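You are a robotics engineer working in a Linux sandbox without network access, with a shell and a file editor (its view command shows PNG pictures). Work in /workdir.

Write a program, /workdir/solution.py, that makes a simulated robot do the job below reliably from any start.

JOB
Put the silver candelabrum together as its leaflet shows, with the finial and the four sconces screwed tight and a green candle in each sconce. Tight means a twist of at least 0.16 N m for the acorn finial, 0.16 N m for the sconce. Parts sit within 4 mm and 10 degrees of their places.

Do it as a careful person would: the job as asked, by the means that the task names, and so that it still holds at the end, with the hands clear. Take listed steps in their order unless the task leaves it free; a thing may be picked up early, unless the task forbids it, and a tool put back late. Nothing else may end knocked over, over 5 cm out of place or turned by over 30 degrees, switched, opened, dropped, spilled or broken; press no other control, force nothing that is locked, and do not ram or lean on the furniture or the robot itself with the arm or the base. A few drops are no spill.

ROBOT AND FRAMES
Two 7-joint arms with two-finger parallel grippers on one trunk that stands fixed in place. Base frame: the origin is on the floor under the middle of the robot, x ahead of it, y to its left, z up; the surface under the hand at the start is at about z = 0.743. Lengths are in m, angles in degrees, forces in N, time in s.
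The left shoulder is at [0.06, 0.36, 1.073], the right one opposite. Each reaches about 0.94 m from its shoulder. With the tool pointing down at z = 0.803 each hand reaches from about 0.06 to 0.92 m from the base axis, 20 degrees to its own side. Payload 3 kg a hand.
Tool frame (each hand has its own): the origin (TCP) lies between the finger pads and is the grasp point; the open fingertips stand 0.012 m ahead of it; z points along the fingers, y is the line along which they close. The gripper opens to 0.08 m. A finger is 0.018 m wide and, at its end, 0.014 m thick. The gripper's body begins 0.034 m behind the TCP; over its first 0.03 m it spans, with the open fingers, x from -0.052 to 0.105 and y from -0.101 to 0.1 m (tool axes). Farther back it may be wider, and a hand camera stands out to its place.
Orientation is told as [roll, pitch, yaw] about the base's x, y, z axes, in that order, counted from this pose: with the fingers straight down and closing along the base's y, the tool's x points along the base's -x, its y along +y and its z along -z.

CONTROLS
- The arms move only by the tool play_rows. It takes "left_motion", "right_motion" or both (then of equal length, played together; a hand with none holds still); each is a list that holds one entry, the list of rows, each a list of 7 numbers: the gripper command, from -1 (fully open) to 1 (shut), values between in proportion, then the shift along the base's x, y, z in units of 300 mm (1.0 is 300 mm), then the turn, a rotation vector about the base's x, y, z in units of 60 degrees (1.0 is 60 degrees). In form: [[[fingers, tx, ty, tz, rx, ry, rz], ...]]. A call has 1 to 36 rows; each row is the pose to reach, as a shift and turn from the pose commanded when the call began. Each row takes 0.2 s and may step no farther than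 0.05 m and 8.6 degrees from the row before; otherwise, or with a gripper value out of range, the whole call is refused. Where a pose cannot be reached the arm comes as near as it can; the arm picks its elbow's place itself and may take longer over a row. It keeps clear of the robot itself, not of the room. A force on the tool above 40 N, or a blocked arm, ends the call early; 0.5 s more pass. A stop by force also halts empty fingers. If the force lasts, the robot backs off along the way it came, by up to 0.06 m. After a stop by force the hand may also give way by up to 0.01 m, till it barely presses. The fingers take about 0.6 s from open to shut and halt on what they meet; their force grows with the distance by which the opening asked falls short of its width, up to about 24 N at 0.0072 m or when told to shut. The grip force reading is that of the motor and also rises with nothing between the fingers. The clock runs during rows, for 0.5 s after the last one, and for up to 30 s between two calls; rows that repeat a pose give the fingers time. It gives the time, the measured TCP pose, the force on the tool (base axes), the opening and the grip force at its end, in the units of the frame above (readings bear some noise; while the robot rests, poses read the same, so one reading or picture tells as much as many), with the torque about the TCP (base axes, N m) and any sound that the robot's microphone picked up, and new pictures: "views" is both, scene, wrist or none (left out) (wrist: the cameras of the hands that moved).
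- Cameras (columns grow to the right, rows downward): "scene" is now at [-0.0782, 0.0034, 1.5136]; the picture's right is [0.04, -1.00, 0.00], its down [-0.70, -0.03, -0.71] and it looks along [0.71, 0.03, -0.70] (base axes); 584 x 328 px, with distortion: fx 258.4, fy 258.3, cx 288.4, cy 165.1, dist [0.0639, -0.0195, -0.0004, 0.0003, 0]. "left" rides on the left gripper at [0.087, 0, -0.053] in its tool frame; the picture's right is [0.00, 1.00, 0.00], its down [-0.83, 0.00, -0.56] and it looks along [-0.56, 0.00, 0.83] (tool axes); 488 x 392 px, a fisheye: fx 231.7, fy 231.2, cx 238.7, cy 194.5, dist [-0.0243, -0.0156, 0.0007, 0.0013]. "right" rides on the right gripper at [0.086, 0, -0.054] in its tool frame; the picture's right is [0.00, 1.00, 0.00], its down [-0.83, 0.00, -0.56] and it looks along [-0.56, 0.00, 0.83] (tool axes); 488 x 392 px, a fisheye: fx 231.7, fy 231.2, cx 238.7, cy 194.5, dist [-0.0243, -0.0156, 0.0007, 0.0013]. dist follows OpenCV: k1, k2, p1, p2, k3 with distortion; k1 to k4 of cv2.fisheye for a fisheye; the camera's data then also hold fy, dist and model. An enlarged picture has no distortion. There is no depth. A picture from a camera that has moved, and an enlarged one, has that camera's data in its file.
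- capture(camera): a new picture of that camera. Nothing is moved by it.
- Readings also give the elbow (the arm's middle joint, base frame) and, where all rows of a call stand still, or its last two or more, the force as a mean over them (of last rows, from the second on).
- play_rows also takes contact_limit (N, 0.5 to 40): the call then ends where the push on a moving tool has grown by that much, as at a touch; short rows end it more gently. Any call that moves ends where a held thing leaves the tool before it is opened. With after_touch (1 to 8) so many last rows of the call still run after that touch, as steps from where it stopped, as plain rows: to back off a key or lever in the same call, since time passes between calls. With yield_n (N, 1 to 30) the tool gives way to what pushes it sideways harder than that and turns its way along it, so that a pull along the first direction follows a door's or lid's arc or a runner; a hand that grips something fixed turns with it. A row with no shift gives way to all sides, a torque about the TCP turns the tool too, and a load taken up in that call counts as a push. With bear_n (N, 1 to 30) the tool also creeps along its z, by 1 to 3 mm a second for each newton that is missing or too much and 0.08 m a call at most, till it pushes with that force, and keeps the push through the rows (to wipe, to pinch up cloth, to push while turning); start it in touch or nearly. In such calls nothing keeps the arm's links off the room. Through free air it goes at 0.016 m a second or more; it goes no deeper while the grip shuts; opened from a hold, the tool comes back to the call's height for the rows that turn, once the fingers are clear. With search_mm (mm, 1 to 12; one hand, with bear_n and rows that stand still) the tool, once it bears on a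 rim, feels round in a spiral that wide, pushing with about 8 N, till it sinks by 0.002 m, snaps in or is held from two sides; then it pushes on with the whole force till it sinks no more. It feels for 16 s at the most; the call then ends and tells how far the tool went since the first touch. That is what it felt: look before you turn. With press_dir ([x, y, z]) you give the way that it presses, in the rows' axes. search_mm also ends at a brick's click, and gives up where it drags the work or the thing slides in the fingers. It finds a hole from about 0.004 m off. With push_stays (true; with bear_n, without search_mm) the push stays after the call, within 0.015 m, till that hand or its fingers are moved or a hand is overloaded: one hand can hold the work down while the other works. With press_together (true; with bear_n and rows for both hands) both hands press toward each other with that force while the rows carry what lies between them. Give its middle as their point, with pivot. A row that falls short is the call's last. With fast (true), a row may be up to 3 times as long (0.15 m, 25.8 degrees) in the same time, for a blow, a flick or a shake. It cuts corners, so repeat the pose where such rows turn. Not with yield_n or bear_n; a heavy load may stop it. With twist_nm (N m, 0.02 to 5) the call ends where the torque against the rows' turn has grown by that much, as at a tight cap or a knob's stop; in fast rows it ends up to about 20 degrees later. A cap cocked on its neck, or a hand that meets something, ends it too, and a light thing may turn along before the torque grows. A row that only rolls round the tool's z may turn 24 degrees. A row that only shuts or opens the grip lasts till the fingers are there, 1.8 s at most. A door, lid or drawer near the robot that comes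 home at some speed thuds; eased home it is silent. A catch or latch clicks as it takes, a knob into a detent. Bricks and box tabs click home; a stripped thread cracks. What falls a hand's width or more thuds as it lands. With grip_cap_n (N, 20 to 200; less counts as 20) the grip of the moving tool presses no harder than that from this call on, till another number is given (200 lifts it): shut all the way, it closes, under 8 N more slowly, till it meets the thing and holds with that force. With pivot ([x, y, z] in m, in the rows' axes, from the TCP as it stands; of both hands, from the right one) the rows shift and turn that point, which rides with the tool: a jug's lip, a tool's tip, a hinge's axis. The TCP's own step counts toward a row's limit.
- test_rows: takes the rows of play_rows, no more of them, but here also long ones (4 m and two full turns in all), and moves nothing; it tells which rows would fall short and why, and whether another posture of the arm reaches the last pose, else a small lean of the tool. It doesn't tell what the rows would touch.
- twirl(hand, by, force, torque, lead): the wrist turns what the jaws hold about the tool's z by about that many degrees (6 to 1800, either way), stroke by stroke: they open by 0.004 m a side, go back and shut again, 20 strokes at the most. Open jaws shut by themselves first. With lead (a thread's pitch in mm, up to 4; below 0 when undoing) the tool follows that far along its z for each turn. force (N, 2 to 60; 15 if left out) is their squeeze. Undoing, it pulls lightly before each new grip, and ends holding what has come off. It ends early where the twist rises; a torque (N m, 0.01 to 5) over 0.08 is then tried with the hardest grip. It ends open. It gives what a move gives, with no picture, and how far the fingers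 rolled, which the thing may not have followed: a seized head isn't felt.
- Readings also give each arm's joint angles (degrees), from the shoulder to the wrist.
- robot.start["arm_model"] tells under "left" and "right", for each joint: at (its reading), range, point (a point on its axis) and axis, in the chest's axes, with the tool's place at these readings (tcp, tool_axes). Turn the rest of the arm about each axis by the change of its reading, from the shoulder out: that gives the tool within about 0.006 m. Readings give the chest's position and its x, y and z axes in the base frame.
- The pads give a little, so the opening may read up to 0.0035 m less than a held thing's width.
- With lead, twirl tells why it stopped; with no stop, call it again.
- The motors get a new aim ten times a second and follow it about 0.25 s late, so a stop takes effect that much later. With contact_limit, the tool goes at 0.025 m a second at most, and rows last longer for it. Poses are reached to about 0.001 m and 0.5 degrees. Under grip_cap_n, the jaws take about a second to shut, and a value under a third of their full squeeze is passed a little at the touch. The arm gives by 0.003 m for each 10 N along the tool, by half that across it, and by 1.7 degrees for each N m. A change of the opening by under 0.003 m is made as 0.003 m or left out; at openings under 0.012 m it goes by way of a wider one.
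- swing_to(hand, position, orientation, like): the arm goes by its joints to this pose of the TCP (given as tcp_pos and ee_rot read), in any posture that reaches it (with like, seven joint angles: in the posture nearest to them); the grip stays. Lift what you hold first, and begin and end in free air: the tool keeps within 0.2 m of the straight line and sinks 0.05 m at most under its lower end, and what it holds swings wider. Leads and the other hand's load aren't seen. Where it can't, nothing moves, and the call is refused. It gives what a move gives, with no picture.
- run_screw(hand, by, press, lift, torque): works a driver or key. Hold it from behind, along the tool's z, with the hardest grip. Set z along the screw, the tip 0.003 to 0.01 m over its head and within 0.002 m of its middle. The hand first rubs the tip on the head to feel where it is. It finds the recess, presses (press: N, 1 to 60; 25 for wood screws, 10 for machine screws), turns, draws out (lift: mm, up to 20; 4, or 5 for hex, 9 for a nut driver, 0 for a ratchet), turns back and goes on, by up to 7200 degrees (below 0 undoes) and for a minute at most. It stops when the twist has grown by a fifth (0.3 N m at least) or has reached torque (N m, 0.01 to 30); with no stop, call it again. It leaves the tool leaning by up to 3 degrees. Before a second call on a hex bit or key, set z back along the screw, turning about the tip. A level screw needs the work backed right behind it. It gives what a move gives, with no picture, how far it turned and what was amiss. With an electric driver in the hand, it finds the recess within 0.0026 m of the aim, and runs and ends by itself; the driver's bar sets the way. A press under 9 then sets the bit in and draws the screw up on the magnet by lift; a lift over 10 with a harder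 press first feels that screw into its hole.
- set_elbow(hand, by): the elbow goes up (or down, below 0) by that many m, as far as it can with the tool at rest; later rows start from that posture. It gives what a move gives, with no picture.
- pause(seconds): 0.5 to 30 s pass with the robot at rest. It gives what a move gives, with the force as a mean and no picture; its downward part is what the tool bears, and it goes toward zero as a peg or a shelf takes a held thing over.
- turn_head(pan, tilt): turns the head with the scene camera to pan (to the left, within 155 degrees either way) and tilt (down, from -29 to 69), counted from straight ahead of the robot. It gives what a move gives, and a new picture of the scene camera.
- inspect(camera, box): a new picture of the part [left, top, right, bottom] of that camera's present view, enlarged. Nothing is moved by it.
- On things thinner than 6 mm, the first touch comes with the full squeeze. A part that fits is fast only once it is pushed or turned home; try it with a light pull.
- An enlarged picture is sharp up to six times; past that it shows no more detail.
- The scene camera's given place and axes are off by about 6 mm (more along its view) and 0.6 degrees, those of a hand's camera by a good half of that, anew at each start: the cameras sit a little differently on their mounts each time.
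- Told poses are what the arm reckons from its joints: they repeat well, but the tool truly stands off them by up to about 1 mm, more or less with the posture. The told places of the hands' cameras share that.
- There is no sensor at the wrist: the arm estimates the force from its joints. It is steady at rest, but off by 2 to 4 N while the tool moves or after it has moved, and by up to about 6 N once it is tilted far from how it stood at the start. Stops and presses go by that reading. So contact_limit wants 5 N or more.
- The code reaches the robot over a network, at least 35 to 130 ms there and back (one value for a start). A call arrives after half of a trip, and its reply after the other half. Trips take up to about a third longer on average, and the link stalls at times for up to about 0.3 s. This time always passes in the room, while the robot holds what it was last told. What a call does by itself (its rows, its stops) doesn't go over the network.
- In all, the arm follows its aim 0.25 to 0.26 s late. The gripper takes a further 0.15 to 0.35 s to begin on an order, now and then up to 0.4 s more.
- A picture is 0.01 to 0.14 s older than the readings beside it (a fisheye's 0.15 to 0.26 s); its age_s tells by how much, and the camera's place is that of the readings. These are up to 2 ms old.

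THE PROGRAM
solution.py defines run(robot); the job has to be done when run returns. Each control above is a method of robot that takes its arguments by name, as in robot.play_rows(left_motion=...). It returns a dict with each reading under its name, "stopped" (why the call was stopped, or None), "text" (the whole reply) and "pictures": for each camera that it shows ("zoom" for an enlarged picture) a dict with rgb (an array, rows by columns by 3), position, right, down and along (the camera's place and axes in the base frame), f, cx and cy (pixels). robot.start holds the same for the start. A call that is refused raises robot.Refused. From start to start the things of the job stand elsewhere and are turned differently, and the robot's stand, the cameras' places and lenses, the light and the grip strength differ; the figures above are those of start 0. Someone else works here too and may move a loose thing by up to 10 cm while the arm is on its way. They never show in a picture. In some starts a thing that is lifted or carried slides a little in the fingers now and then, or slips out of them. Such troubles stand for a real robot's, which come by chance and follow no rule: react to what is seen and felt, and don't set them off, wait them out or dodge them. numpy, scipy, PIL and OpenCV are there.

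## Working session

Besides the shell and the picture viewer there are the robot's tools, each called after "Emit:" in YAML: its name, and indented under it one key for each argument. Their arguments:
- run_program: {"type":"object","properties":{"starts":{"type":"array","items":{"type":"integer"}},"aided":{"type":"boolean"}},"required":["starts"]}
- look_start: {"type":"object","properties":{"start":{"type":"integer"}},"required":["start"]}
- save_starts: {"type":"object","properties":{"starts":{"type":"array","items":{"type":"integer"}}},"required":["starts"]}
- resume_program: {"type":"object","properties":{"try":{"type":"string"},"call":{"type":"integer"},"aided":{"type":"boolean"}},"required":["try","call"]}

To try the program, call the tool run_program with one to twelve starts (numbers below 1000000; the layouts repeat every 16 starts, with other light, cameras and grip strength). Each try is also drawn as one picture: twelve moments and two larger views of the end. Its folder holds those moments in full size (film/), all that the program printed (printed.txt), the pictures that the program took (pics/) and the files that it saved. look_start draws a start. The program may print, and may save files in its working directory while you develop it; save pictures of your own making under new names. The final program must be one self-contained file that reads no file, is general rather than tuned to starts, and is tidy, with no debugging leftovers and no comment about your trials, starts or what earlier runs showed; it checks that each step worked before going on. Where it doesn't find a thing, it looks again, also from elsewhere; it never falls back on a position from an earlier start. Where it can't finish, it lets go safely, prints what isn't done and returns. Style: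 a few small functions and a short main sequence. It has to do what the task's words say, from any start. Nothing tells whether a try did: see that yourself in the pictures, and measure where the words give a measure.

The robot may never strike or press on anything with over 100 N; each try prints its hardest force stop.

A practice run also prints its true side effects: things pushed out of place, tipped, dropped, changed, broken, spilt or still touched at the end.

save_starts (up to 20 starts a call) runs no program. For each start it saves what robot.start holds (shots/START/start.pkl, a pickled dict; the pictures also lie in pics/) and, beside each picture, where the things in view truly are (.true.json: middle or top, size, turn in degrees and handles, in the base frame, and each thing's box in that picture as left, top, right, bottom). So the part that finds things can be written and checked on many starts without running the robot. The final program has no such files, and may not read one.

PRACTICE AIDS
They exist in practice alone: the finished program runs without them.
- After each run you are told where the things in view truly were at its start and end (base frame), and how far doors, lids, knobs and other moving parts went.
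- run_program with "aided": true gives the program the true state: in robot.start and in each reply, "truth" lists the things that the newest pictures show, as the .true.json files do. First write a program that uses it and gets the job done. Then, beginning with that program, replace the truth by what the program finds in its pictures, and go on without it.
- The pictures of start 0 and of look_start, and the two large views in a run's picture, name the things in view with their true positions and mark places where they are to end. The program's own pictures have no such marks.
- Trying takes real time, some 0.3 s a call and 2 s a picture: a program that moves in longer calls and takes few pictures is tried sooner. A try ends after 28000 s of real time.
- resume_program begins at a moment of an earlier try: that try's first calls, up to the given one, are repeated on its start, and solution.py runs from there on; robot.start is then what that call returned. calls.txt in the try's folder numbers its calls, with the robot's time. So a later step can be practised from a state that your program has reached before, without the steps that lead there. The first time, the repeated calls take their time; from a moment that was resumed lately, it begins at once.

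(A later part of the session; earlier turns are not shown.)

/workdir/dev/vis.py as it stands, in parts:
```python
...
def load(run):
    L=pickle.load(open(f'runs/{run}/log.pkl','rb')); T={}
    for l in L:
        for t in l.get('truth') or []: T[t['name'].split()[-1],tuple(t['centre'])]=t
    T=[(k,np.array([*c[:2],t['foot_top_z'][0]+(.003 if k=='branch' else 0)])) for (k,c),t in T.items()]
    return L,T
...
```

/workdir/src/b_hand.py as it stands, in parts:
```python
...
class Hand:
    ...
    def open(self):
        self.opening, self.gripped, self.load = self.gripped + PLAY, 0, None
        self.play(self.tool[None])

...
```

Emit:
run_program:
  starts: [208,209,210,211,212,213,214,215,217,223]
  aided: true

```text
start 208: the program ran to its end; ended at 3283 s after 1291 calls; force stops 0; side effects: cdl wax2 on the floor; picture: runs/035_start208/film.png
truly, at the start (base frame, m): candelabrum foot middle [0.712, 0.133, 0.804], turned -82.0 degrees; baluster stem middle [0.649, 0.259, 0.768], turned -79.0 degrees; four-armed branch middle [0.778, 0.331, 0.756], turned -103.0 degrees; drip pan middle [0.63, 0.018, 0.738], turned -75.0 degrees; green candle middle [0.597, -0.184, 0.788], turned -86.0 degrees; drip pan middle [0.705, 0.007, 0.738], turned -101.0 degrees; green candle middle [0.657, -0.18, 0.788], turned -86.0 degrees; drip pan middle [0.776, 0.0, 0.738], turned -82.0 degrees; green candle middle [0.717, -0.176, 0.788], turned -86.0 degrees; drip pan middle [0.868, 0.027, 0.738], turned -94.0 degrees; green candle middle [0.777, -0.172, 0.788], turned -86.0 degrees; acorn finial middle [0.627, 0.372, 0.752], turned -104.0 degrees; sconce middle [0.565, 0.003, 0.752], turned -106.0 degrees; sconce middle [0.725, -0.109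, 0.752], turned -74.0 degrees; sconce middle [0.776, -0.072, 0.752], turned -53.0 degrees; sconce middle [0.866, -0.075, 0.752], turned -72.0 degrees
truly, at the end (base frame, m): candelabrum foot middle [0.649, -0.362, 0.804], turned -157.0 degrees; baluster stem middle [0.649, -0.362, 0.798], turned -137.0 degrees; four-armed branch middle [0.648, -0.362, 0.856], turned -67.0 degrees; drip pan middle [0.727, -0.393, 0.874], turned -47.0 degrees; green candle middle [0.727, -0.393, 0.94], turned -69.0 degrees; drip pan middle [0.617, -0.44, 0.874], turned -136.0 degrees; green candle middle [0.617, -0.441, 0.94], turned -132.0 degrees; drip pan middle [0.68, -0.283, 0.875], turned -144.0 degrees; green candle middle [0.369, -0.113, 0.003], turned -61.0 degrees; drip pan middle [0.57, -0.331, 0.874], turned -73.0 degrees; green candle middle [0.812, -0.276, 0.743], turned -130.0 degrees; acorn finial middle [0.649, -0.362, 0.888], turned -173.0 degrees; sconce middle [0.727, -0.393, 0.893], turned -165.0 degrees; sconce middle [0.617, -0.441, 0.893], turned -67.0 degrees; sconce middle [0.57, -0.331, 0.893], turned 5.0 degrees; sconce middle [0.68, -0.283, 0.893], turned -88.0 degrees
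failed ['candle', 'candle'] True

start 209: the program ran to its end; ended at 2418 s after 1061 calls; force stops 0; side effects: none; picture: runs/035_start209/film.png
truly, at the start (base frame, m): candelabrum foot middle [0.702, 0.118, 0.809], turned -90.0 degrees; baluster stem middle [0.602, 0.221, 0.774], turned -75.0 degrees; four-armed branch middle [0.775, 0.286, 0.761], turned -91.0 degrees; drip pan middle [0.564, 0.035, 0.744], turned -100.0 degrees; green candle middle [0.655, -0.178, 0.794], turned -84.0 degrees; drip pan middle [0.68, -0.009, 0.744], turned -95.0 degrees; green candle middle [0.715, -0.172, 0.794], turned -84.0 degrees; drip pan middle [0.765, -0.005, 0.744], turned -76.0 degrees; green candle middle [0.775, -0.166, 0.794], turned -84.0 degrees; drip pan middle [0.849, 0.082, 0.744], turned -122.0 degrees; green candle middle [0.834, -0.16, 0.794], turned -84.0 degrees; acorn finial middle [0.572, 0.322, 0.758], turned -93.0 degrees; sconce middle [0.6, -0.106, 0.758], turned -77.0 degrees; sconce middle [0.697, -0.086, 0.758], turned -96.0 degrees; sconce middle [0.752, -0.081, 0.758], turned -48.0 degrees; sconce middle [0.867, -0.085, 0.758], turned -76.0 degrees
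truly, at the end (base frame, m): candelabrum foot middle [0.644, -0.445, 0.809], turned -136.0 degrees; baluster stem middle [0.643, -0.445, 0.804], turned -121.0 degrees; four-armed branch middle [0.644, -0.445, 0.861], turned 136.0 degrees; drip pan middle [0.729, -0.443, 0.88], turned -145.0 degrees; green candle middle [0.645, -0.529, 0.946], turned -103.0 degrees; drip pan middle [0.645, -0.529, 0.88], turned 160.0 degrees; green candle middle [0.559, -0.446, 0.946], turned 39.0 degrees; drip pan middle [0.56, -0.445, 0.88], turned -166.0 degrees; green candle middle [0.729, -0.444, 0.946], turned -127.0 degrees; drip pan middle [0.643, -0.36, 0.88], turned -91.0 degrees; green candle middle [0.756, -0.492, 0.749], turned -1.0 degrees; acorn finial middle [0.644, -0.445, 0.894], turned -166.0 degrees; sconce middle [0.729, -0.444, 0.899], turned -86.0 degrees; sconce middle [0.559, -0.445, 0.899], turned -44.0 degrees; sconce middle [0.645, -0.529, 0.899], turned -22.0 degrees; sconce middle [0.643, -0.36, 0.899], turned -5.0 degrees
failed ['candle'] True

start 210: the program ran to its end; ended at 3233 s after 1406 calls; force stops 0; side effects: cdl wax1 on the floor; picture: runs/035_start210/film.png
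truly, at the start (base frame, m): candelabrum foot middle [0.759, 0.094, 0.804], turned -75.0 degrees; baluster stem middle [0.636, 0.208, 0.768], turned -94.0 degrees; four-armed branch middle [0.813, 0.285, 0.755], turned -102.0 degrees; drip pan middle [0.654, -0.04, 0.738], turned -88.0 degrees; green candle middle [0.625, -0.182, 0.788], turned -94.0 degrees; drip pan middle [0.611, 0.092, 0.738], turned -124.0 degrees; green candle middle [0.685, -0.186, 0.788], turned -94.0 degrees; drip pan middle [0.729, -0.043, 0.738], turned -91.0 degrees; green candle middle [0.745, -0.19, 0.788], turned -94.0 degrees; drip pan middle [0.831, -0.029, 0.738], turned -120.0 degrees; green candle middle [0.804, -0.194, 0.788], turned -94.0 degrees; acorn finial middle [0.589, 0.296, 0.752], turned -114.0 degrees; sconce middle [0.605, -0.099, 0.752], turned -108.0 degrees; sconce middle [0.651, 0.02, 0.752], turned -111.0 degrees; sconce middle [0.733, -0.112, 0.752], turned -108.0 degrees; sconce middle [0.923, -0.138, 0.752], turned -120.0 degrees
truly, at the end (base frame, m): candelabrum foot middle [0.65, -0.458, 0.804], turned -97.0 degrees; baluster stem middle [0.649, -0.458, 0.798], turned -165.0 degrees; four-armed branch middle [0.65, -0.458, 0.855], turned -93.0 degrees; drip pan middle [0.588, -0.515, 0.874], turned 165.0 degrees; green candle middle [0.707, -0.521, 0.94], turned -133.0 degrees; drip pan middle [0.712, -0.401, 0.874], turned 115.0 degrees; green candle middle [0.297, -0.478, 0.003], turned -94.0 degrees; drip pan middle [0.707, -0.52, 0.874], turned 121.0 degrees; green candle middle [0.712, -0.401, 0.94], turned -113.0 degrees; drip pan middle [0.593, -0.395, 0.874], turned -144.0 degrees; green candle middle [0.593, -0.395, 0.94], turned 175.0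 degrees; acorn finial middle [0.65, -0.458, 0.888], turned -121.0 degrees; sconce middle [0.593, -0.395, 0.893], turned -102.0 degrees; sconce middle [0.707, -0.521, 0.893], turned -138.0 degrees; sconce middle [0.712, -0.401, 0.893], turned -40.0 degrees; sconce middle [0.587, -0.515, 0.893], turned -135.0 degrees
failed ['candle'] True

start 211: the program ran to its end; ended at 3799 s after 1565 calls; force stops 0; side effects: orr mars arm is still touched; cdl sconce3 was dropped, not set down; cdl sconce2 was dropped, not set down; cdl finial was dropped, not set down; cdl sconce1 was dropped, not set down; picture: runs/035_start211/film.png
truly, at the start (base frame, m): candelabrum foot middle [0.764, 0.022, 0.807], turned -86.0 degrees; baluster stem middle [0.661, 0.17, 0.771], turned -93.0 degrees; four-armed branch middle [0.846, 0.205, 0.759], turned -85.0 degrees; drip pan middle [0.633, -0.084, 0.741], turned -96.0 degrees; green candle middle [0.638, -0.239, 0.791], turned -97.0 degrees; drip pan middle [0.705, -0.1, 0.741], turned -94.0 degrees; green candle middle [0.698, -0.247, 0.791], turned -97.0 degrees; drip pan middle [0.784, -0.097, 0.741], turned -122.0 degrees; green candle middle [0.757, -0.255, 0.791], turned -97.0 degrees; drip pan middle [0.877, -0.082, 0.741], turned -106.0 degrees; green candle middle [0.817, -0.263, 0.791], turned -97.0 degrees; acorn finial middle [0.678, 0.274, 0.755], turned -108.0 degrees; sconce middle [0.558, -0.115, 0.755], turned -73.0 degrees; sconce middle [0.66, -0.158, 0.755], turned -68.0 degrees; sconce middle [0.772, -0.178, 0.755], turned -89.0 degrees; sconce middle [0.875, -0.182, 0.755], turned -94.0 degrees
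truly, at the end (base frame, m): candelabrum foot middle [0.601, -0.519, 0.807], turned -140.0 degrees; baluster stem middle [0.601, -0.519, 0.801], turned -153.0 degrees; four-armed branch middle [0.601, -0.519, 0.859], turned 129.0 degrees; drip pan middle [0.593, -0.601, 0.882], turned -101.0 degrees; green candle middle [0.79, -0.364, 0.756], turned -55.0 degrees; drip pan middle [0.517, -0.51, 0.877], turned 170.0 degrees; green candle middle [0.517, -0.51, 0.943], turned -123.0 degrees; drip pan middle [0.685, -0.526, 0.877], turned -83.0 degrees; green candle middle [0.757, -0.342, 0.746], turned 173.0 degrees; drip pan middle [0.61, -0.434, 0.877], turned -157.0 degrees; green candle middle [0.685, -0.527, 0.943], turned -134.0 degrees; acorn finial middle [0.596, -0.583, 0.894], turned -141.0 degrees; sconce middle [0.685, -0.527, 0.896], turned -109.0 degrees; sconce middle [0.672, -0.566, 0.755], turned -104.0 degrees; sconce middle [0.61, -0.434, 0.896], turned -157.0 degrees; sconce middle [0.517, -0.51, 0.896], turned 167.0 degrees
failed ['finial', 'sconce', 'candle'] True

start 212: the program ran to its end; ended at 1857 s after 829 calls; force stops 0; side effects: orr jupiter arm is still touched; picture: runs/035_start212/film.png
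truly, at the start (base frame, m): candelabrum foot middle [0.729, -0.003, 0.809], turned -107.0 degrees; baluster stem middle [0.653, 0.151, 0.773], turned -119.0 degrees; four-armed branch middle [0.829, 0.211, 0.76], turned -117.0 degrees; drip pan middle [0.598, 0.013, 0.743], turned -109.0 degrees; green candle middle [0.574, -0.258, 0.793], turned -103.0 degrees; drip pan middle [0.709, -0.119, 0.743], turned -91.0 degrees; green candle middle [0.633, -0.271, 0.793], turned -103.0 degrees; drip pan middle [0.784, -0.129, 0.743], turned -96.0 degrees; green candle middle [0.691, -0.284, 0.793], turned -103.0 degrees; drip pan middle [0.872, -0.02, 0.743], turned -123.0 degrees; green candle middle [0.75, -0.298, 0.793], turned -103.0 degrees; acorn finial middle [0.665, 0.234, 0.757], turned -77.0 degrees; sconce middle [0.594, -0.181, 0.757], turned -80.0 degrees; sconce middle [0.672, -0.176, 0.757], turned -109.0 degrees; sconce middle [0.797, -0.2, 0.757], turned -78.0 degrees; sconce middle [0.856, -0.209, 0.757], turned -77.0 degrees
truly, at the end (base frame, m): candelabrum foot middle [0.615, -0.481, 0.809], turned -96.0 degrees; baluster stem middle [0.614, -0.48, 0.803], turned -172.0 degrees; four-armed branch middle [0.615, -0.481, 0.86], turned 171.0 degrees; drip pan middle [0.547, -0.53, 0.879], turned 108.0 degrees; green candle middle [0.664, -0.549, 0.945], turned -133.0 degrees; drip pan middle [0.566, -0.412, 0.879], turned -145.0 degrees; green candle middle [0.683, -0.431, 0.945], turned -119.0 degrees; drip pan middle [0.684, -0.431, 0.879], turned -179.0 degrees; green candle middle [0.772, -0.348, 0.748], turned -109.0 degrees; drip pan middle [0.665, -0.549, 0.879], turned -162.0 degrees; green candle middle [0.565, -0.412, 0.945], turned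 -118.0 degrees; acorn finial middle [0.615, -0.481, 0.893], turned -145.0 degrees; sconce middle [0.683, -0.431, 0.898], turned -28.0 degrees; sconce middle [0.665, -0.549, 0.898], turned -51.0 degrees; sconce middle [0.565, -0.412, 0.898], turned -102.0 degrees; sconce middle [0.546, -0.53, 0.898], turned -117.0 degrees
failed ['candle'] True

start 213: the program ran to its end; ended at 327 s after 251 calls; force stops 0; side effects: none; picture: runs/035_start213/film.png
truly, at the start (base frame, m): candelabrum foot middle [0.478, 0.627, 0.804], turned -48.0 degrees; baluster stem middle [0.297, 0.584, 0.768], turned -39.0 degrees; four-armed branch middle [0.345, 0.767, 0.756], turned -35.0 degrees; drip pan middle [0.512, 0.392, 0.738], turned -55.0 degrees; green candle middle [0.583, 0.326, 0.788], turned -38.0 degrees; drip pan middle [0.409, 0.505, 0.738], turned -9.0 degrees; green candle middle [0.62, 0.374, 0.788], turned -38.0 degrees; drip pan middle [0.521, 0.501, 0.738], turned -43.0 degrees; green candle middle [0.657, 0.421, 0.788], turned -38.0 degrees; drip pan middle [0.611, 0.567, 0.738], turned -76.0 degrees; green candle middle [0.694, 0.469, 0.788], turned -38.0 degrees; acorn finial middle [0.3, 0.658, 0.752], turned -40.0 degrees; sconce middle [0.411, 0.399, 0.752], turned -9.0 degrees; sconce middle [0.575, 0.438, 0.752], turned -49.0 degrees; sconce middle [0.647, 0.505, 0.752], turned -39.0 degrees; sconce middle [0.719, 0.556, 0.752], turned -42.0 degrees
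truly, at the end (base frame, m): candelabrum foot middle [0.478, 0.627, 0.804], turned -48.0 degrees; baluster stem middle [0.297, 0.584, 0.768], turned -39.0 degrees; four-armed branch middle [0.345, 0.767, 0.756], turned -35.0 degrees; drip pan middle [0.512, 0.392, 0.738], turned -55.0 degrees; green candle middle [0.583, 0.326, 0.788], turned -38.0 degrees; drip pan middle [0.409, 0.505, 0.738], turned -9.0 degrees; green candle middle [0.62, 0.374, 0.788], turned -38.0 degrees; drip pan middle [0.521, 0.501, 0.738], turned -43.0 degrees; green candle middle [0.657, 0.421, 0.788], turned -38.0 degrees; drip pan middle [0.611, 0.567, 0.738], turned -76.0 degrees; green candle middle [0.694, 0.469, 0.788], turned -38.0 degrees; acorn finial middle [0.3, 0.658, 0.752], turned -40.0 degrees; sconce middle [0.411, 0.399, 0.752], turned -9.0 degrees; sconce middle [0.575, 0.438, 0.752], turned -49.0 degrees; sconce middle [0.647, 0.505, 0.752], turned -39.0 degrees; sconce middle [0.719, 0.556, 0.752], turned -42.0 degrees
failed [] False

start 214: the program ran to its end; ended at 2736 s after 1097 calls; force stops 0; side effects: none; picture: runs/035_start214/film.png
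truly, at the start (base frame, m): candelabrum foot middle [0.734, 0.031, 0.807], turned -78.0 degrees; baluster stem middle [0.702, 0.193, 0.771], turned -98.0 degrees; four-armed branch middle [0.836, 0.225, 0.759], turned -80.0 degrees; drip pan middle [0.643, -0.099, 0.741], turned -66.0 degrees; green candle middle [0.645, -0.228, 0.791], turned -96.0 degrees; drip pan middle [0.716, -0.102, 0.741], turned -92.0 degrees; green candle middle [0.705, -0.235, 0.791], turned -96.0 degrees; drip pan middle [0.787, -0.102, 0.741], turned -84.0 degrees; green candle middle [0.765, -0.242, 0.791], turned -96.0 degrees; drip pan middle [0.873, -0.033, 0.741], turned -77.0 degrees; green candle middle [0.824, -0.249, 0.791], turned -96.0 degrees; acorn finial middle [0.647, 0.272, 0.755], turned -84.0 degrees; sconce middle [0.57, -0.102, 0.755], turned -75.0 degrees; sconce middle [0.685, -0.168, 0.755], turned -85.0 degrees; sconce middle [0.809, -0.168, 0.755], turned -95.0 degrees; sconce middle [0.92, -0.193, 0.755], turned -82.0 degrees
truly, at the end (base frame, m): candelabrum foot middle [0.617, -0.506, 0.807], turned -106.0 degrees; baluster stem middle [0.616, -0.506, 0.801], turned -174.0 degrees; four-armed branch middle [0.617, -0.507, 0.859], turned -106.0 degrees; drip pan middle [0.741, -0.467, 0.741], turned -40.0 degrees; green candle middle [0.645, -0.228, 0.791], turned -96.0 degrees; drip pan middle [0.691, -0.465, 0.876], turned -122.0 degrees; green candle middle [0.661, -0.582, 0.942], turned -111.0 degrees; drip pan middle [0.576, -0.432, 0.872], turned -165.0 degrees; green candle middle [0.694, -0.467, 0.942], turned -106.0 degrees; drip pan middle [0.658, -0.581, 0.876], turned -130.0 degrees; green candle middle [0.833, -0.203, 0.762], turned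 23.0 degrees; acorn finial middle [0.617, -0.506, 0.891], turned -133.0 degrees; sconce middle [0.65, -0.355, 0.751], turned 39.0 degrees; sconce middle [0.659, -0.581, 0.895], turned -28.0 degrees; sconce middle [0.692, -0.466, 0.895], turned -21.0 degrees; sconce middle [0.92, -0.193, 0.755], turned -82.0 degrees
failed ['pan', 'pan'] True

start 215: the program ran to its end; ended at 812 s after 285 calls; force stops 0; side effects: none; picture: runs/035_start215/film.png
truly, at the start (base frame, m): candelabrum foot middle [0.774, 0.027, 0.813], turned -107.0 degrees; baluster stem middle [0.634, 0.063, 0.777], turned -59.0 degrees; four-armed branch middle [0.832, 0.248, 0.764], turned -97.0 degrees; drip pan middle [0.627, -0.077, 0.747], turned -97.0 degrees; green candle middle [0.603, -0.226, 0.797], turned -96.0 degrees; drip pan middle [0.698, -0.081, 0.747], turned -93.0 degrees; green candle middle [0.663, -0.232, 0.797], turned -96.0 degrees; drip pan middle [0.789, -0.097, 0.747], turned -94.0 degrees; green candle middle [0.722, -0.239, 0.797], turned -96.0 degrees; drip pan middle [0.865, -0.101, 0.747], turned -102.0 degrees; green candle middle [0.782, -0.245, 0.797], turned -96.0 degrees; acorn finial middle [0.726, 0.139, 0.761], turned -124.0 degrees; sconce middle [0.558, -0.069, 0.761], turned -125.0 degrees; sconce middle [0.586, -0.136, 0.761], turned -89.0 degrees; sconce middle [0.704, -0.14, 0.761], turned -76.0 degrees; sconce middle [0.823, -0.166, 0.761], turned -84.0 degrees
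truly, at the end (base frame, m): candelabrum foot middle [0.613, -0.505, 0.813], turned -150.0 degrees; baluster stem middle [0.613, -0.505, 0.807], turned -127.0 degrees; four-armed branch middle [0.686, -0.085, 0.785], turned -131.0 degrees; drip pan middle [0.627, -0.077, 0.747], turned -97.0 degrees; green candle middle [0.603, -0.226, 0.797], turned -96.0 degrees; drip pan middle [0.698, -0.081, 0.747], turned -93.0 degrees; green candle middle [0.663, -0.232, 0.797], turned -96.0 degrees; drip pan middle [0.789, -0.097, 0.747], turned -94.0 degrees; green candle middle [0.722, -0.239, 0.797], turned -96.0 degrees; drip pan middle [0.865, -0.101, 0.747], turned -102.0 degrees; green candle middle [0.782, -0.245, 0.797], turned -96.0 degrees; acorn finial middle [0.726, 0.139, 0.761], turned -124.0 degrees; sconce middle [0.558, -0.069, 0.761], turned -125.0 degrees; sconce middle [0.586, -0.136, 0.761], turned -89.0 degrees; sconce middle [0.704, -0.154, 0.761], turned -74.0 degrees; sconce middle [0.823, -0.166, 0.761], turned -84.0 degrees
failed ['branch'] True

start 217: the program ran to its end; ended at 1439 s after 709 calls; force stops 0; side effects: none; picture: runs/035_start217/film.png
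truly, at the start (base frame, m): candelabrum foot middle [0.712, 0.018, 0.817], turned -96.0 degrees; baluster stem middle [0.672, 0.164, 0.782], turned -80.0 degrees; four-armed branch middle [0.817, 0.206, 0.769], turned -101.0 degrees; drip pan middle [0.613, -0.093, 0.752], turned -128.0 degrees; green candle middle [0.546, -0.305, 0.802], turned -78.0 degrees; drip pan middle [0.7, -0.112, 0.752], turned -96.0 degrees; green candle middle [0.605, -0.292, 0.802], turned -78.0 degrees; drip pan middle [0.77, -0.131, 0.752], turned -89.0 degrees; green candle middle [0.663, -0.28, 0.802], turned -78.0 degrees; drip pan middle [0.851, -0.011, 0.752], turned -131.0 degrees; green candle middle [0.722, -0.267, 0.802], turned -78.0 degrees; acorn finial middle [0.605, 0.178, 0.766], turned -132.0 degrees; sconce middle [0.578, -0.168, 0.766], turned -98.0 degrees; sconce middle [0.673, -0.175, 0.766], turned -94.0 degrees; sconce middle [0.777, -0.196, 0.766], turned -87.0 degrees; sconce middle [0.828, -0.21, 0.766], turned -82.0 degrees
truly, at the end (base frame, m): candelabrum foot middle [0.574, -0.589, 0.817], turned -154.0 degrees; baluster stem middle [0.574, -0.59, 0.812], turned -131.0 degrees; four-armed branch middle [0.574, -0.589, 0.869], turned 119.0 degrees; drip pan middle [0.656, -0.614, 0.888], turned 43.0 degrees; green candle middle [0.598, -0.508, 0.954], turned -98.0 degrees; drip pan middle [0.551, -0.671, 0.888], turned -150.0 degrees; green candle middle [0.493, -0.566, 0.954], turned -111.0 degrees; drip pan middle [0.493, -0.565, 0.888], turned 172.0 degrees; green candle middle [0.551, -0.671, 0.954], turned -117.0 degrees; drip pan middle [0.598, -0.508, 0.888], turned 156.0 degrees; green candle middle [0.656, -0.613, 0.954], turned -103.0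 degrees; acorn finial middle [0.574, -0.589, 0.902], turned -118.0 degrees; sconce middle [0.656, -0.613, 0.907], turned -161.0 degrees; sconce middle [0.493, -0.565, 0.907], turned -163.0 degrees; sconce middle [0.551, -0.671, 0.907], turned -119.0 degrees; sconce middle [0.598, -0.508, 0.907], turned -100.0 degrees
failed [] True

start 223: the program ran to its end; ended at 559 s after 262 calls; force stops 7, the hardest at 64 N; side effects: none; picture: runs/035_start223/film.png
truly, at the start (base frame, m): candelabrum foot middle [0.761, 0.177, 0.802], turned -102.0 degrees; baluster stem middle [0.616, 0.161, 0.767], turned -63.0 degrees; four-armed branch middle [0.783, 0.367, 0.754], turned -66.0 degrees; drip pan middle [0.632, 0.065, 0.737], turned -67.0 degrees; green candle middle [0.631, -0.145, 0.787], turned -85.0 degrees; drip pan middle [0.71, 0.051, 0.737], turned -87.0 degrees; green candle middle [0.691, -0.14, 0.787], turned -85.0 degrees; drip pan middle [0.781, 0.023, 0.737], turned -90.0 degrees; green candle middle [0.75, -0.134, 0.787], turned -85.0 degrees; drip pan middle [0.858, -0.012, 0.737], turned -89.0 degrees; green candle middle [0.81, -0.129, 0.787], turned -85.0 degrees; acorn finial middle [0.534, 0.329, 0.751], turned -79.0 degrees; sconce middle [0.653, -0.047, 0.751], turned -75.0 degrees; sconce middle [0.7, -0.057, 0.751], turned -83.0 degrees; sconce middle [0.786, -0.046, 0.751], turned -105.0 degrees; sconce middle [0.876, -0.077, 0.751], turned -59.0 degrees
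truly, at the end (base frame, m): candelabrum foot middle [0.657, -0.279, 0.802], turned -131.0 degrees; baluster stem middle [0.667, 0.02, 0.749], turned -130.0 degrees; four-armed branch middle [0.783, 0.367, 0.754], turned -66.0 degrees; drip pan middle [0.631, 0.065, 0.737], turned -68.0 degrees; green candle middle [0.631, -0.145, 0.787], turned -85.0 degrees; drip pan middle [0.581, 0.173, 0.737], turned -79.0 degrees; green candle middle [0.691, -0.14, 0.787], turned -85.0 degrees; drip pan middle [0.781, 0.023, 0.737], turned -90.0 degrees; green candle middle [0.75, -0.134, 0.787], turned -85.0 degrees; drip pan middle [0.858, -0.012, 0.737], turned -89.0 degrees; green candle middle [0.81, -0.129, 0.787], turned -85.0 degrees; acorn finial middle [0.534, 0.329, 0.751], turned -79.0 degrees; sconce middle [0.653, -0.047, 0.751], turned -75.0 degrees; sconce middle [0.7, -0.057, 0.751], turned -83.0 degrees; sconce middle [0.786, -0.046, 0.751], turned -105.0 degrees; sconce middle [0.876, -0.077, 0.751], turned -59.0 degrees
failed ['stem'] True
```

```bash
cd /workdir; head -40 runs/035_start213/trace.txt | cut -c1-220; python3 dev/sum2.py runs/035* | cut -c1-400
```

```text
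[4 9s]   SHORT right [ 0.829 -0.013  1.1  ] [-67.4 -30.2  -0.8] [-0.  -0.4 -0.1] [33.4, 58.3, -32.6, 27.2, 27.7, 97.6, -16.8]
[8 13s]   SHORT right [0.655 0.22  1.1  ] [  21.9 -112.9   -0.3] [0.1 0.7 1.9] [38.9, 55.4, -5.6, 29.0, 4.7, 94.4, -2.6]
[10 15s]   SHORT right [0.498 0.402 1.1  ] [  25.3 -136.7   -1.1] [0.  0.6 2.2] [53.1, 56.1, 1.5, 28.0, -1.5, 93.5, 10.3]
[12 17s]   SHORT right [0.338 0.528 1.1  ] [ 170.9 -252.5   -1.3] [ 0.9  4.2 12.7] [46.7, 52.7, 21.7, 36.3, -17.6, 90.1, 15.3]
[15 23s]   SHORT right [0.591 0.351 1.01 ] [-57.3 -76.    0.1] [ 0.1 -0.1  0.1] [53.0, 64.2, 1.3, 26.1, -1.3, 89.8, 74.7]
[17 25s]   SHORT right [0.415 0.393 0.91 ] [ 63.4 -74.4  56.5] [0.3 0.  8.7] [57.6, 62.7, 2.2, 35.1, -2.0, 82.5, 73.7]
[18 26s]   SHORT right [0.415 0.393 0.966] [ 63.7 -74.6   0.4] [0.2 0.1 8.7] [57.5, 62.7, 2.2, 35.2, -2.0, 82.4, 73.7]
[19 26s]   SHORT right [0.415 0.393 0.91 ] [ 63.1 -75.4  57. ] [0.3 0.1 8.2] [57.5, 61.6, 2.3, 37.1, -2.1, 81.6, 73.2]
[21 29s]   SHORT right [0.571 0.444 0.91 ] [ -80.6 -125.6    0.1] [-0.   0.2  0.2] [54.6, 68.2, 8.5, 33.8, -8.0, 78.6, 15.8]
[23 31s]   SHORT right [0.529 0.418 0.91 ] [-123.8 -205.6    0.1] [-0.2 -0.2  0.2] [54.8, 65.3, 10.5, 37.3, -8.0, 112.7, 2.8]
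[24 31s] MISHAP the pan is not seen where it is expected
[27 37s]   SHORT right [ 0.848 -0.021  1.1  ] [-96.5 -15.  -14.5] [ 0.   2.3 -2.3] [23.9, 57.3, 4.7, 26.8, -4.3, 98.3, -8.3]
[29 40s]   SHORT right [0.674 0.212 1.1  ] [-45.8 -41.9  -0.5] [ 0.2 -0.2  0.1] [43.9, 58.3, -2.9, 23.8, 2.1, 95.8, 5.8]
[31 41s]   SHORT right [0.517 0.394 1.1  ] [  48.6 -163.5   -1.2] [0.3 0.7 3.4] [49.8, 56.7, -0.6, 26.9, 0.0, 94.2, 10.8]
[33 43s]   SHORT right [0.356 0.52  1.1  ] [ 154.7 -242.3    0. ] [ 0.6  3.5 11. ] [45.7, 55.5, 27.4, 32.3, -23.2, 91.7, 18.0]
[36 50s]   SHORT right [0.591 0.353 1.01 ] [-57.3 -77.6   0.1] [-0.   0.1  0.1] [50.0, 63.1, 11.3, 28.5, -10.0, 88.9, 76.5]
[38 52s]   SHORT right [0.415 0.395 0.91 ] [ 63.5 -75.8  57.6] [-0.   0.1  8.3] [54.6, 62.1, 10.0, 36.6, -8.8, 81.8, 74.9]
[39 52s]   SHORT right [0.415 0.395 0.968] [ 63.8 -76.    0. ] [-0.   0.1  8.4] [54.6, 62.1, 10.0, 36.7, -8.8, 81.7, 74.9]
[40 53s]   SHORT right [0.415 0.395 0.91 ] [ 63.8 -76.   57.6] [-0.   0.1  8.4] [54.6, 62.1, 10.0, 36.7, -8.8, 81.7, 74.9]
[42 56s]   SHORT right [0.571 0.446 0.91 ] [ -81.  -128.2    0.6] [-0.1 -0.   0.1] [51.7, 66.8, 15.7, 37.2, -14.6, 77.2, 17.4]
[44 58s]   SHORT right [0.529 0.419 0.91 ] [-124.6 -206.7   -0.1] [ 0.3 -0.3  0. ] [52.7, 65.5, 16.8, 37.8, -13.4, 112.7, 4.3]
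[45 58s] MISHAP the pan is not seen where it is expected
[48 63s]   SHORT right [ 0.867 -0.029  1.1  ] [-133.9   10.5  -32.7] [ 0.1  5.9 -5.2] [24.8, 58.3, 8.0, 27.2, -7.1, 100.6, -5.2]
[54 72s]   SHORT right [0.693 0.204 1.1  ] [-52.8 -46.9  -0.3] [-0.2 -0.2 -0.2] [41.4, 56.1, 1.3, 27.8, -1.1, 93.9, 8.4]
[56 74s]   SHORT right [0.536 0.386 1.1  ] [ -10.1 -120.1   -0.3] [-0.1 -0.   1.4] [53.1, 56.3, 1.5, 27.7, -2.0, 93.0, 16.7]
[58 76s]   SHORT right [0.375 0.512 1.1  ] [ 135.1 -235.    -1.2] [ 0.9  3.7 11.6] [46.0, 54.6, 25.7, 33.8, -21.9, 91.0, 22.2]
[61 82s]   SHORT right [0.591 0.353 1.01 ] [-58.1 -77.2   0. ] [ 0.  -0.1  0.2] [47.6, 61.5, 17.6, 32.2, -15.6, 87.4, 78.1]
[63 84s]   SHORT right [0.414 0.395 0.91 ] [ 63.7 -75.4  57.5] [ 0.2 -0.1  8.5] [51.9, 63.4, 18.2, 35.4, -16.5, 82.9, 76.9]
[64 85s]   SHORT right [0.414 0.395 0.968] [ 64.2 -75.6   0.2] [ 0.1 -0.1  8.5] [51.9, 63.3, 18.2, 35.4, -16.5, 82.9, 76.9]
[65 85s]   SHORT right [0.414 0.395 0.91 ] [ 64.1 -75.6  57.7] [ 0.1 -0.1  8.5] [51.9, 63.3, 18.2, 35.4, -16.5, 82.9, 76.9]
[67 88s]   SHORT right [0.571 0.446 0.91 ] [ -81.6 -127.7   -0.3] [0.2 0.2 0.1] [49.7, 68.5, 22.8, 35.4, -21.7, 78.8, 19.0]
[69 90s]   SHORT right [0.528 0.419 0.91 ] [-123.9 -206.3    0.6] [-0.2  0.1  0.1] [50.8, 68.0, 23.4, 34.5, -18.5, 115.0, 5.7]
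[70 90s] MISHAP the pan is not seen where it is expected
[73 96s]   SHORT right [ 0.869 -0.029  1.1  ] [-123.8   -4.   -23.7] [ 0.   4.2 -3.8] [21.2, 59.5, 16.7, 24.8, -14.7, 100.8, -3.6]
[75 98s]   SHORT right [0.695 0.204 1.1  ] [-48.  -54.7  -2. ] [0.3 0.1 0.4] [36.8, 57.3, 15.0, 26.7, -13.3, 95.0, 10.9]
[77 100s]   SHORT right [0.538 0.385 1.1  ] [ -10.2 -122.7   -0.7] [-0.1  0.4  1.4] [48.3, 57.8, 17.7, 26.1, -15.8, 94.7, 19.4]
[79 101s]   SHORT right [0.377 0.511 1.1  ] [ 132.8 -235.1   -0.5] [ 0.6  3.9 11.3] [47.9, 54.4, 20.2, 32.8, -17.1, 91.4, 21.0]
[81 106s]   SHORT right [0.589 0.355 1.01 ] [-58.9 -76.7  -0.5] [ 0.1 -0.1  0.1] [49.6, 64.0, 14.4, 27.2, -13.1, 89.5, 77.1]
[83 108s]   SHORT right [0.413 0.396 0.91 ] [ 65.5 -78.1  59.8] [ 0.4 -0.1  8.9] [51.9, 63.4, 18.4, 35.0, -16.7, 83.5, 77.3]
[84 108s]   SHORT right [0.413 0.396 0.97 ] [ 65.7 -78.3   0.2] [ 0.3 -0.1  9. ] [51.8, 63.3, 18.5, 35.0, -16.7, 83.5, 77.3]

== 035_start208
 [39] foot SLIP 0.70 0.01 0.88: <fo 0.69 0.03 z76 t7 s#17> <pa 0.71 -0.02 z7 t7 m#17> met-foot;++++
 [226] branch SLIP REAL:
 [344] pan SLIP REAL:
 [396] pan SLIP 0.73 0.00 0.80:
 [425] pan SLIP REAL:
 [499] candle SLIP 0.70 -0.14 0.81: <ca 0.37 -0.11 z-731 t90 m#101>
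 [611] sconce SLIP 0.72 -0.11 0.93:
 [735] candle SLIP 0.60 -0.18 0.83:
 [790] candle SLIP 0.76 -0.24 1.02: <ca 0.81 -0.28 z9 t90 l#144> nogrip-candle;+++++++++++ **FAILED** nogrip-candle;+++++++++++ **FAILED**
== 035_start209
 [139] finial SLIP 0.57 0.23 0.78:
 [171] finial SLIP 0.57 0.17 0.78:
 [401] candle SLIP 0.83 -0.16 0.89:
 [476] sconce SLIP 0.69 -0.11 0.88: candle-noton;
 [537] candle SLIP REAL: <ca 0.73 -0.49 z10 t90 m#87>
 [586] candle SLIP 0.71 -0.17 0.98: <ca 0.65 -0.18 z55 t8 s#97> <ca 0.69 -0.17 z59 t39 m#97> <ca 0.73 -0.49 z10 t90 l#97> candle-notseated; <ca 0.76 -0.67 z10 t90 l#111> <ca 0.76 -0.49 z10 t90 l#111>
 [726] candle SLIP 0.61 -0.66 0.89: <ca 0.64 -0.7 z10 t90 m#124> candle-unseen; <ca 0.64 -0.7 z10 t90 l#134> nogrip-candle; <ca 0.62 -0.75 z10 t90 l#142> nogrip-candle; <ca 0.63 -0.73 z9 t90 l#150> nogrip-candle;++ <ca 0.76 -0.49 z10 t90 m#172> nogrip-candle;++++++++ **FAILED**
== 035_start210
 [132] branch SLIP 0.66 0.07 0.91: <sc 0.65 -0.01 z15 t89 l#24>
 [233] pan SLIP 0.64 0.02 0.84:
 [285] pan SLIP 0.76 -0.31 0.90:
 [337] pan SLIP 0.65 -0.02 0.80:
 [390] pan SLIP 0.69 0.07 0.77:
 [440] sconce SLIP REAL: <sc 0.55 -0.08 z15 t89 m#79> sconce-unseen; <sc 0.55 -0.08 z15 t89 l#94> nogrip-sconce;+++++++
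 [844] sconce SLIP 0.60 -0.10 0.87: <sc 0.75 -0.01 z15 t89 l#160>
 [986] candle SLIP 0.69 0.05 0.97: <ca 0.73 0.1 z10 t90 m#178> missed-candle;+++++ candle-notseated; <ca 0.3 -0.48 z-730 t90 m#233> <ca 0.73 0.1 z10 t90 l#233> nogrip-candle;+ candle-noton;
 [1364] candle SLIP 0.61 -0.68 0.81: **FAILED**
 [1365] candle SLIP REAL:
== 035_start211
 [178] finial SLIP 0.63 -0.08 0.90: <fi 0.63 -0.08 z20 t0 m#29> no-finial-found;++++++++++ **FAILED**
 [398] pan SLIP 0.70 -0.10 0.83: <fi 0.59 -0.59 z159 t32 m#102> sconce-noton; <pa 0.59 -0.6 z145 t27 s#120> <fi 0.6 -0.58 z156 t37 m#120> pan-unseen;++++++
 [838] sconce SLIP 0.67 -0.57 0.95: pan-unseen;
 [910] sconce SLIP 0.66 -0.65 0.95: pan-unseen; **FAILED**
 [968] sconce SLIP REAL:
 [1038] sconce SLIP 0.65 -0.76 0.88: <sc 0.74 -0.68 z14 t89 l#230> nogrip-sconce;+ <sc 0.69 -0.74 z14 t89 l#245> nogrip-sconce; <sc 0.7 -0.71 z14 t89 l#254>
 [1239] candle SLIP 0.73 -0.29 0.85: <ca 0.74 -0.34 z9 t90 l#268>
 [1290] candle SLIP 0.68 -0.40 0.97: <ca 0.79 -0.36 z19 t104 l#278> <ca 0.76 -0.34 z9 t90 l#278> nogrip-candle;++ met-candle;+++++++ **FAILED**
== 035_start212 foot-does-not-stand-where-it-was-put;
 [214] pan SLIP 0.64 -0.36 0.92:
 [351] sconce SLIP 0.80 -0.20 0.87:
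 [524] candle SLIP 0.71 -0.33 0.88: <ca 0.77 -0.35 z9 t90 l#82> nogrip-candle; <ca 0.77 -0.35 z9 t90 m#94> candle-unseen; nogrip-candle;+ candle-unseen; nogrip-candle; met-candle;+ nogrip-candle; met-candle;++ **FAILED**
== 035_start213 pan-unseen;++++++++ right-hand-was-stopped-on-its-way; pan-unseen;+
== 035_start214
 [81] stem SLIP 0.63 0.05 0.87: missed-finial;
 [240] pan SLIP 0.75 -0.41 0.93:
 [269] pan SLIP 0.76 -0.45 0.90:
 [300] pan SLIP 0.72 -0.46 0.94:
 [353] pan SLIP 0.78 -0.17 0.88: pan-unseen;++ nogrip-pan; pan-unseen;++ nogrip-pan; pan-unseen;++ nogrip-pan; **FAILED** nogrip-pan; pan-unseen;+ pan-notseated; <pa 0.57 -0.43 z132 t180 m#192> nogrip-pan;+++++++ **FAILED**
 [908] sconce SLIP 0.66 -0.27 0.90: <sc 0.65 -0.35 z14 t89 m#241>
 [958] sconce SLIP 0.69 -0.17 0.83:
 [1011] candle SLIP 0.82 -0.29 0.81: <pa 0.58 -0.43 z133 t180 m#261> <ca 0.83 -0.2 z25 t114 m#261>
 [1060] candle SLIP 0.70 -0.23 0.93: <sc 0.65 -0.35 z14 t89 l#271>
== 035_start215
 [93] branch SLIP 0.68 0.10 0.81:
 [124] branch SLIP 0.69 -0.10 0.89: <br 0.69 -0.09 z42 t20 m#29> no-branch-found;++++++++ branch-unseen; **FAILED**
== 035_start217
 [156] finial SLIP 0.60 0.18 0.92: <fi 0.64 0.17 z11 t90 l#28>
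 [231] finial SLIP 0.62 0.14 0.87:
 [282] pan SLIP 0.68 -0.41 0.92:
 [311] pan SLIP 0.68 -0.40 0.85:
 [428] pan SLIP 0.72 -0.25 0.90:
 [562] sconce SLIP 0.67 -0.18 0.84:
== 035_start223 <fi 0.53 0.33 z18 t0 m#12>
 [60] stem SLIP 0.66 0.03 0.85: <st 0.67 0.02 z16 t84 l#19>
 [94] pan SLIP REAL: stem-unseen; right-hand-was-stopped-on-its-way; <st 0.67 0.02 z16 t84 m#37> stem-unseen; right-hand-was-stopped-on-its-way;+++ nogrip-stem; right-hand-was-stopped-on-its-way;+ **FAILED**
```

```bash
cd /workdir && ls shots | tr '\n' ' '; cat > dev/pans.py <<'EOF'
import pickle,glob,json,numpy as np,os
for d in sorted(glob.glob('shots/*'),key=lambda s:int(s.split('/')[1])):
    s=pickle.load(open(d+'/start.pkl','rb')); n=int(d.split('/')[1])
    T=json.load(open(glob.glob(d+'/pics/*scene.true.json')[0]))
    T=T if isinstance(T,list) else T.get('things',T)
    f=[t for t in T if 'foot' in t['name']]
    print(n,n%16,s['head pan, tilt'],s['chest position'],np.round(s['left_tcp_pos'],2),np.round(s['left_ee_rot']),np.round(s['right_tcp_pos'],2),np.round(s['right_ee_rot']),f and f[0]['centre'])
EOF
python3 dev/pans.py
```

```text
0 1 10 11 12 13 14 15 2 3 4 5 6 7 8 9 0 0 [2.3, 44.5] [0.0001, -0.0001, 1.073] [0.46 0.22 1.09] [-0. -0.  0.] [ 0.56 -0.26  1.04] [0. 0. 0.] [0.712, 0.133, 0.813]
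1 1 [2.6, 44.0] [-0.0, 0.0001, 1.0731] [0.64 0.26 0.99] [ 0.  0. -0.] [ 0.5  -0.21  1.02] [0. 0. 0.] [0.702, 0.118, 0.811]
2 2 [1.2, 43.4] [-0.0001, -0.0001, 1.073] [0.5  0.14 1.01] [0. 0. 0.] [ 0.58 -0.33  1.02] [0. 0. 0.] [0.759, 0.094, 0.806]
3 3 [-5.0, 43.9] [0.0001, 0.0001, 1.073] [0.62 0.14 1.07] [-0.  0. -0.] [ 0.59 -0.34  1.02] [0. 0. 0.] [0.764, 0.022, 0.815]
4 4 [-3.2, 43.9] [0.0001, -0.0, 1.073] [0.67 0.12 0.99] [-0.  0.  0.] [ 0.47 -0.28  1.02] [-0.  0.  0.] [0.729, -0.003, 0.801]
5 5 [5.1, 43.9] [0.0, -0.0, 1.073] [0.55 0.2  1.07] [0. 0. 0.] [ 0.45 -0.26  1.02] [-0.  0.  0.] [0.781, 0.106, 0.813]
6 6 [-39.6, 45.2] [-0.0, 0.0, 1.0732] [ 0.48 -0.06  1.01] [0. 0. 0.] [ 0.35 -0.5   1.08] [0. 0. 0.] [0.541, -0.497, 0.801]
7 7 [-2.2, 44.4] [-0.0, 0.0001, 1.073] [0.58 0.12 1.06] [0. 0. 0.] [ 0.54 -0.32  1.08] [ 0.  0. -0.] [0.774, 0.027, 0.816]
8 8 [-3.2, 43.7] [-0.0001, 0.0002, 1.073] [0.67 0.17 1.02] [ 0.  0. -0.] [ 0.56 -0.34  1.03] [ 0.  0. -0.] [0.795, 0.034, 0.808]
9 9 [2.9, 46.7] [0.0001, -0.0, 1.0729] [0.61 0.21 1.07] [0. 0. 0.] [ 0.47 -0.23  1.04] [0. 0. 0.] [0.712, 0.018, 0.805]
10 10 [6.1, 34.1] [-0.0002, 0.0, 1.0731] [0.61 0.13 1.04] [-0.  0.  0.] [ 0.44 -0.31  1.04] [-0.  0.  0.] [0.727, 0.016, 0.812]
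11 11 [-7.2, 44.1] [0.0, -0.0001, 1.0731] [0.59 0.14 1.07] [ 0.  0. -0.] [ 0.6  -0.35  1.05] [0. 0. 0.] [0.776, -0.011, 0.809]
12 12 [1.4, 43.3] [-0.0, -0.0, 1.073] [0.6  0.15 1.04] [0. 0. 0.] [ 0.55 -0.3   1.01] [ 0. -0.  0.] [0.71, 0.021, 0.816]
13 13 [-2.8, 44.3] [0.0001, 0.0002, 1.0729] [0.64 0.12 0.98] [ 0. -0.  0.] [ 0.52 -0.38  1.07] [0. 0. 0.] [0.703, 0.022, 0.802]
14 14 [-0.9, 43.5] [0.0001, 0.0001, 1.0731] [0.64 0.16 1.08] [0. 0. 0.] [ 0.52 -0.35  1.09] [0. 0. 0.] [0.712, 0.008, 0.817]
15 15 [11.6, 45.5] [-0.0001, -0.0, 1.073] [0.61 0.25 1.05] [ 0.  0. -0.] [ 0.54 -0.25  1.05] [0. 0. 0.] [0.761, 0.177, 0.808]
```

Emit:
save_starts:
  starts: [213,300,301,302,303,304,305,306,307,308,309,310,311,312,313,314,315,316,317,318]

```text
shots/213: start.pkl, pics/000_scene.true.json, pics/000_right.true.json, pics/000_left.true.json
shots/300: start.pkl, pics/000_scene.true.json, pics/000_right.true.json, pics/000_left.true.json
shots/301: start.pkl, pics/000_scene.true.json, pics/000_right.true.json, pics/000_left.true.json
shots/302: start.pkl, pics/000_scene.true.json, pics/000_right.true.json, pics/000_left.true.json
shots/303: start.pkl, pics/000_scene.true.json, pics/000_right.true.json, pics/000_left.true.json
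shots/304: start.pkl, pics/000_scene.true.json, pics/000_right.true.json, pics/000_left.true.json
shots/305: start.pkl, pics/000_scene.true.json, pics/000_right.true.json, pics/000_left.true.json
shots/306: start.pkl, pics/000_scene.true.json, pics/000_right.true.json, pics/000_left.true.json
shots/307: start.pkl, pics/000_scene.true.json, pics/000_right.true.json, pics/000_left.true.json
shots/308: start.pkl, pics/000_scene.true.json, pics/000_right.true.json, pics/000_left.true.json
shots/309: start.pkl, pics/000_scene.true.json, pics/000_right.true.json, pics/000_left.true.json
shots/310: start.pkl, pics/000_scene.true.json, pics/000_right.true.json, pics/000_left.true.json
shots/311: start.pkl, pics/000_scene.true.json, pics/000_right.true.json, pics/000_left.true.json
shots/312: start.pkl, pics/000_scene.true.json, pics/000_right.true.json, pics/000_left.true.json
shots/313: start.pkl, pics/000_scene.true.json, pics/000_right.true.json, pics/000_left.true.json
shots/314: start.pkl, pics/000_scene.true.json, pics/000_right.true.json, pics/000_left.true.json
shots/315: start.pkl, pics/000_scene.true.json, pics/000_right.true.json, pics/000_left.true.json
shots/316: start.pkl, pics/000_scene.true.json, pics/000_right.true.json, pics/000_left.true.json
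shots/317: start.pkl, pics/000_scene.true.json, pics/000_right.true.json, pics/000_left.true.json
shots/318: start.pkl, pics/000_scene.true.json, pics/000_right.true.json, pics/000_left.true.json
```

View /workdir/runs/035_start213/film.png

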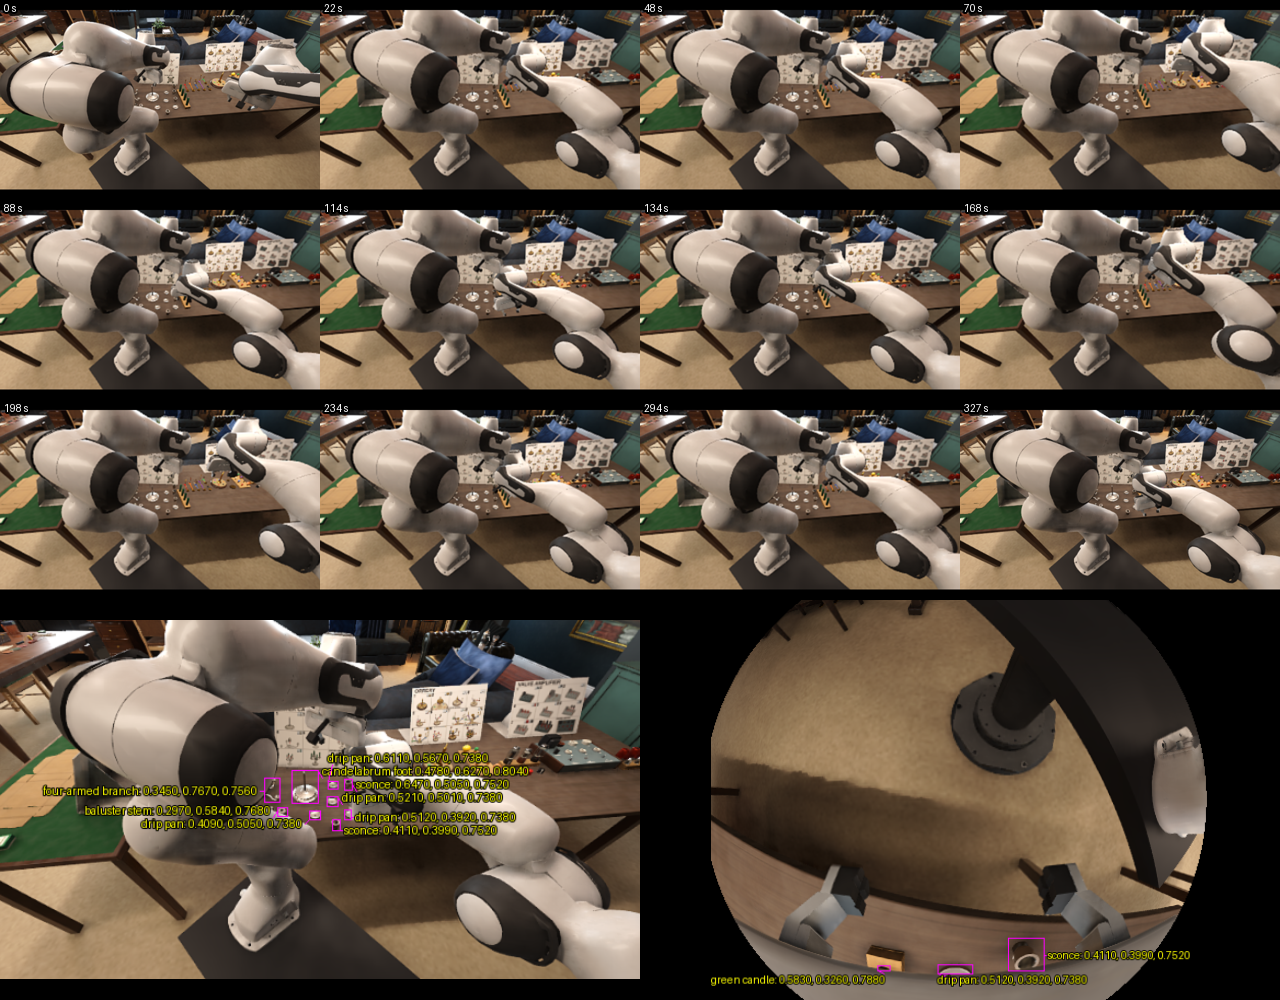

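Emit:
save_starts:
  starts: [319,320,321,322,323,324,325,326,327,328,329,330,331,332,333,334,335,336,337,338]

```text
shots/319: start.pkl, pics/000_scene.true.json, pics/000_right.true.json, pics/000_left.true.json
shots/320: start.pkl, pics/000_scene.true.json, pics/000_right.true.json, pics/000_left.true.json
shots/321: start.pkl, pics/000_scene.true.json, pics/000_right.true.json, pics/000_left.true.json
shots/322: start.pkl, pics/000_scene.true.json, pics/000_right.true.json, pics/000_left.true.json
shots/323: start.pkl, pics/000_scene.true.json, pics/000_right.true.json, pics/000_left.true.json
shots/324: start.pkl, pics/000_scene.true.json, pics/000_right.true.json, pics/000_left.true.json
shots/325: start.pkl, pics/000_scene.true.json, pics/000_right.true.json, pics/000_left.true.json
shots/326: start.pkl, pics/000_scene.true.json, pics/000_right.true.json, pics/000_left.true.json
shots/327: start.pkl, pics/000_scene.true.json, pics/000_right.true.json, pics/000_left.true.json
shots/328: start.pkl, pics/000_scene.true.json, pics/000_right.true.json, pics/000_left.true.json
shots/329: start.pkl, pics/000_scene.true.json, pics/000_right.true.json, pics/000_left.true.json
shots/330: start.pkl, pics/000_scene.true.json, pics/000_right.true.json, pics/000_left.true.json
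shots/331: start.pkl, pics/000_scene.true.json, pics/000_right.true.json, pics/000_left.true.json
shots/332: start.pkl, pics/000_scene.true.json, pics/000_right.true.json, pics/000_left.true.json
shots/333: start.pkl, pics/000_scene.true.json, pics/000_right.true.json, pics/000_left.true.json
shots/334: start.pkl, pics/000_scene.true.json, pics/000_right.true.json, pics/000_left.true.json
shots/335: start.pkl, pics/000_scene.true.json, pics/000_right.true.json, pics/000_left.true.json
shots/336: start.pkl, pics/000_scene.true.json, pics/000_right.true.json, pics/000_left.true.json
shots/337: start.pkl, pics/000_scene.true.json, pics/000_right.true.json, pics/000_left.true.json
shots/338: start.pkl, pics/000_scene.true.json, pics/000_right.true.json, pics/000_left.true.json
```

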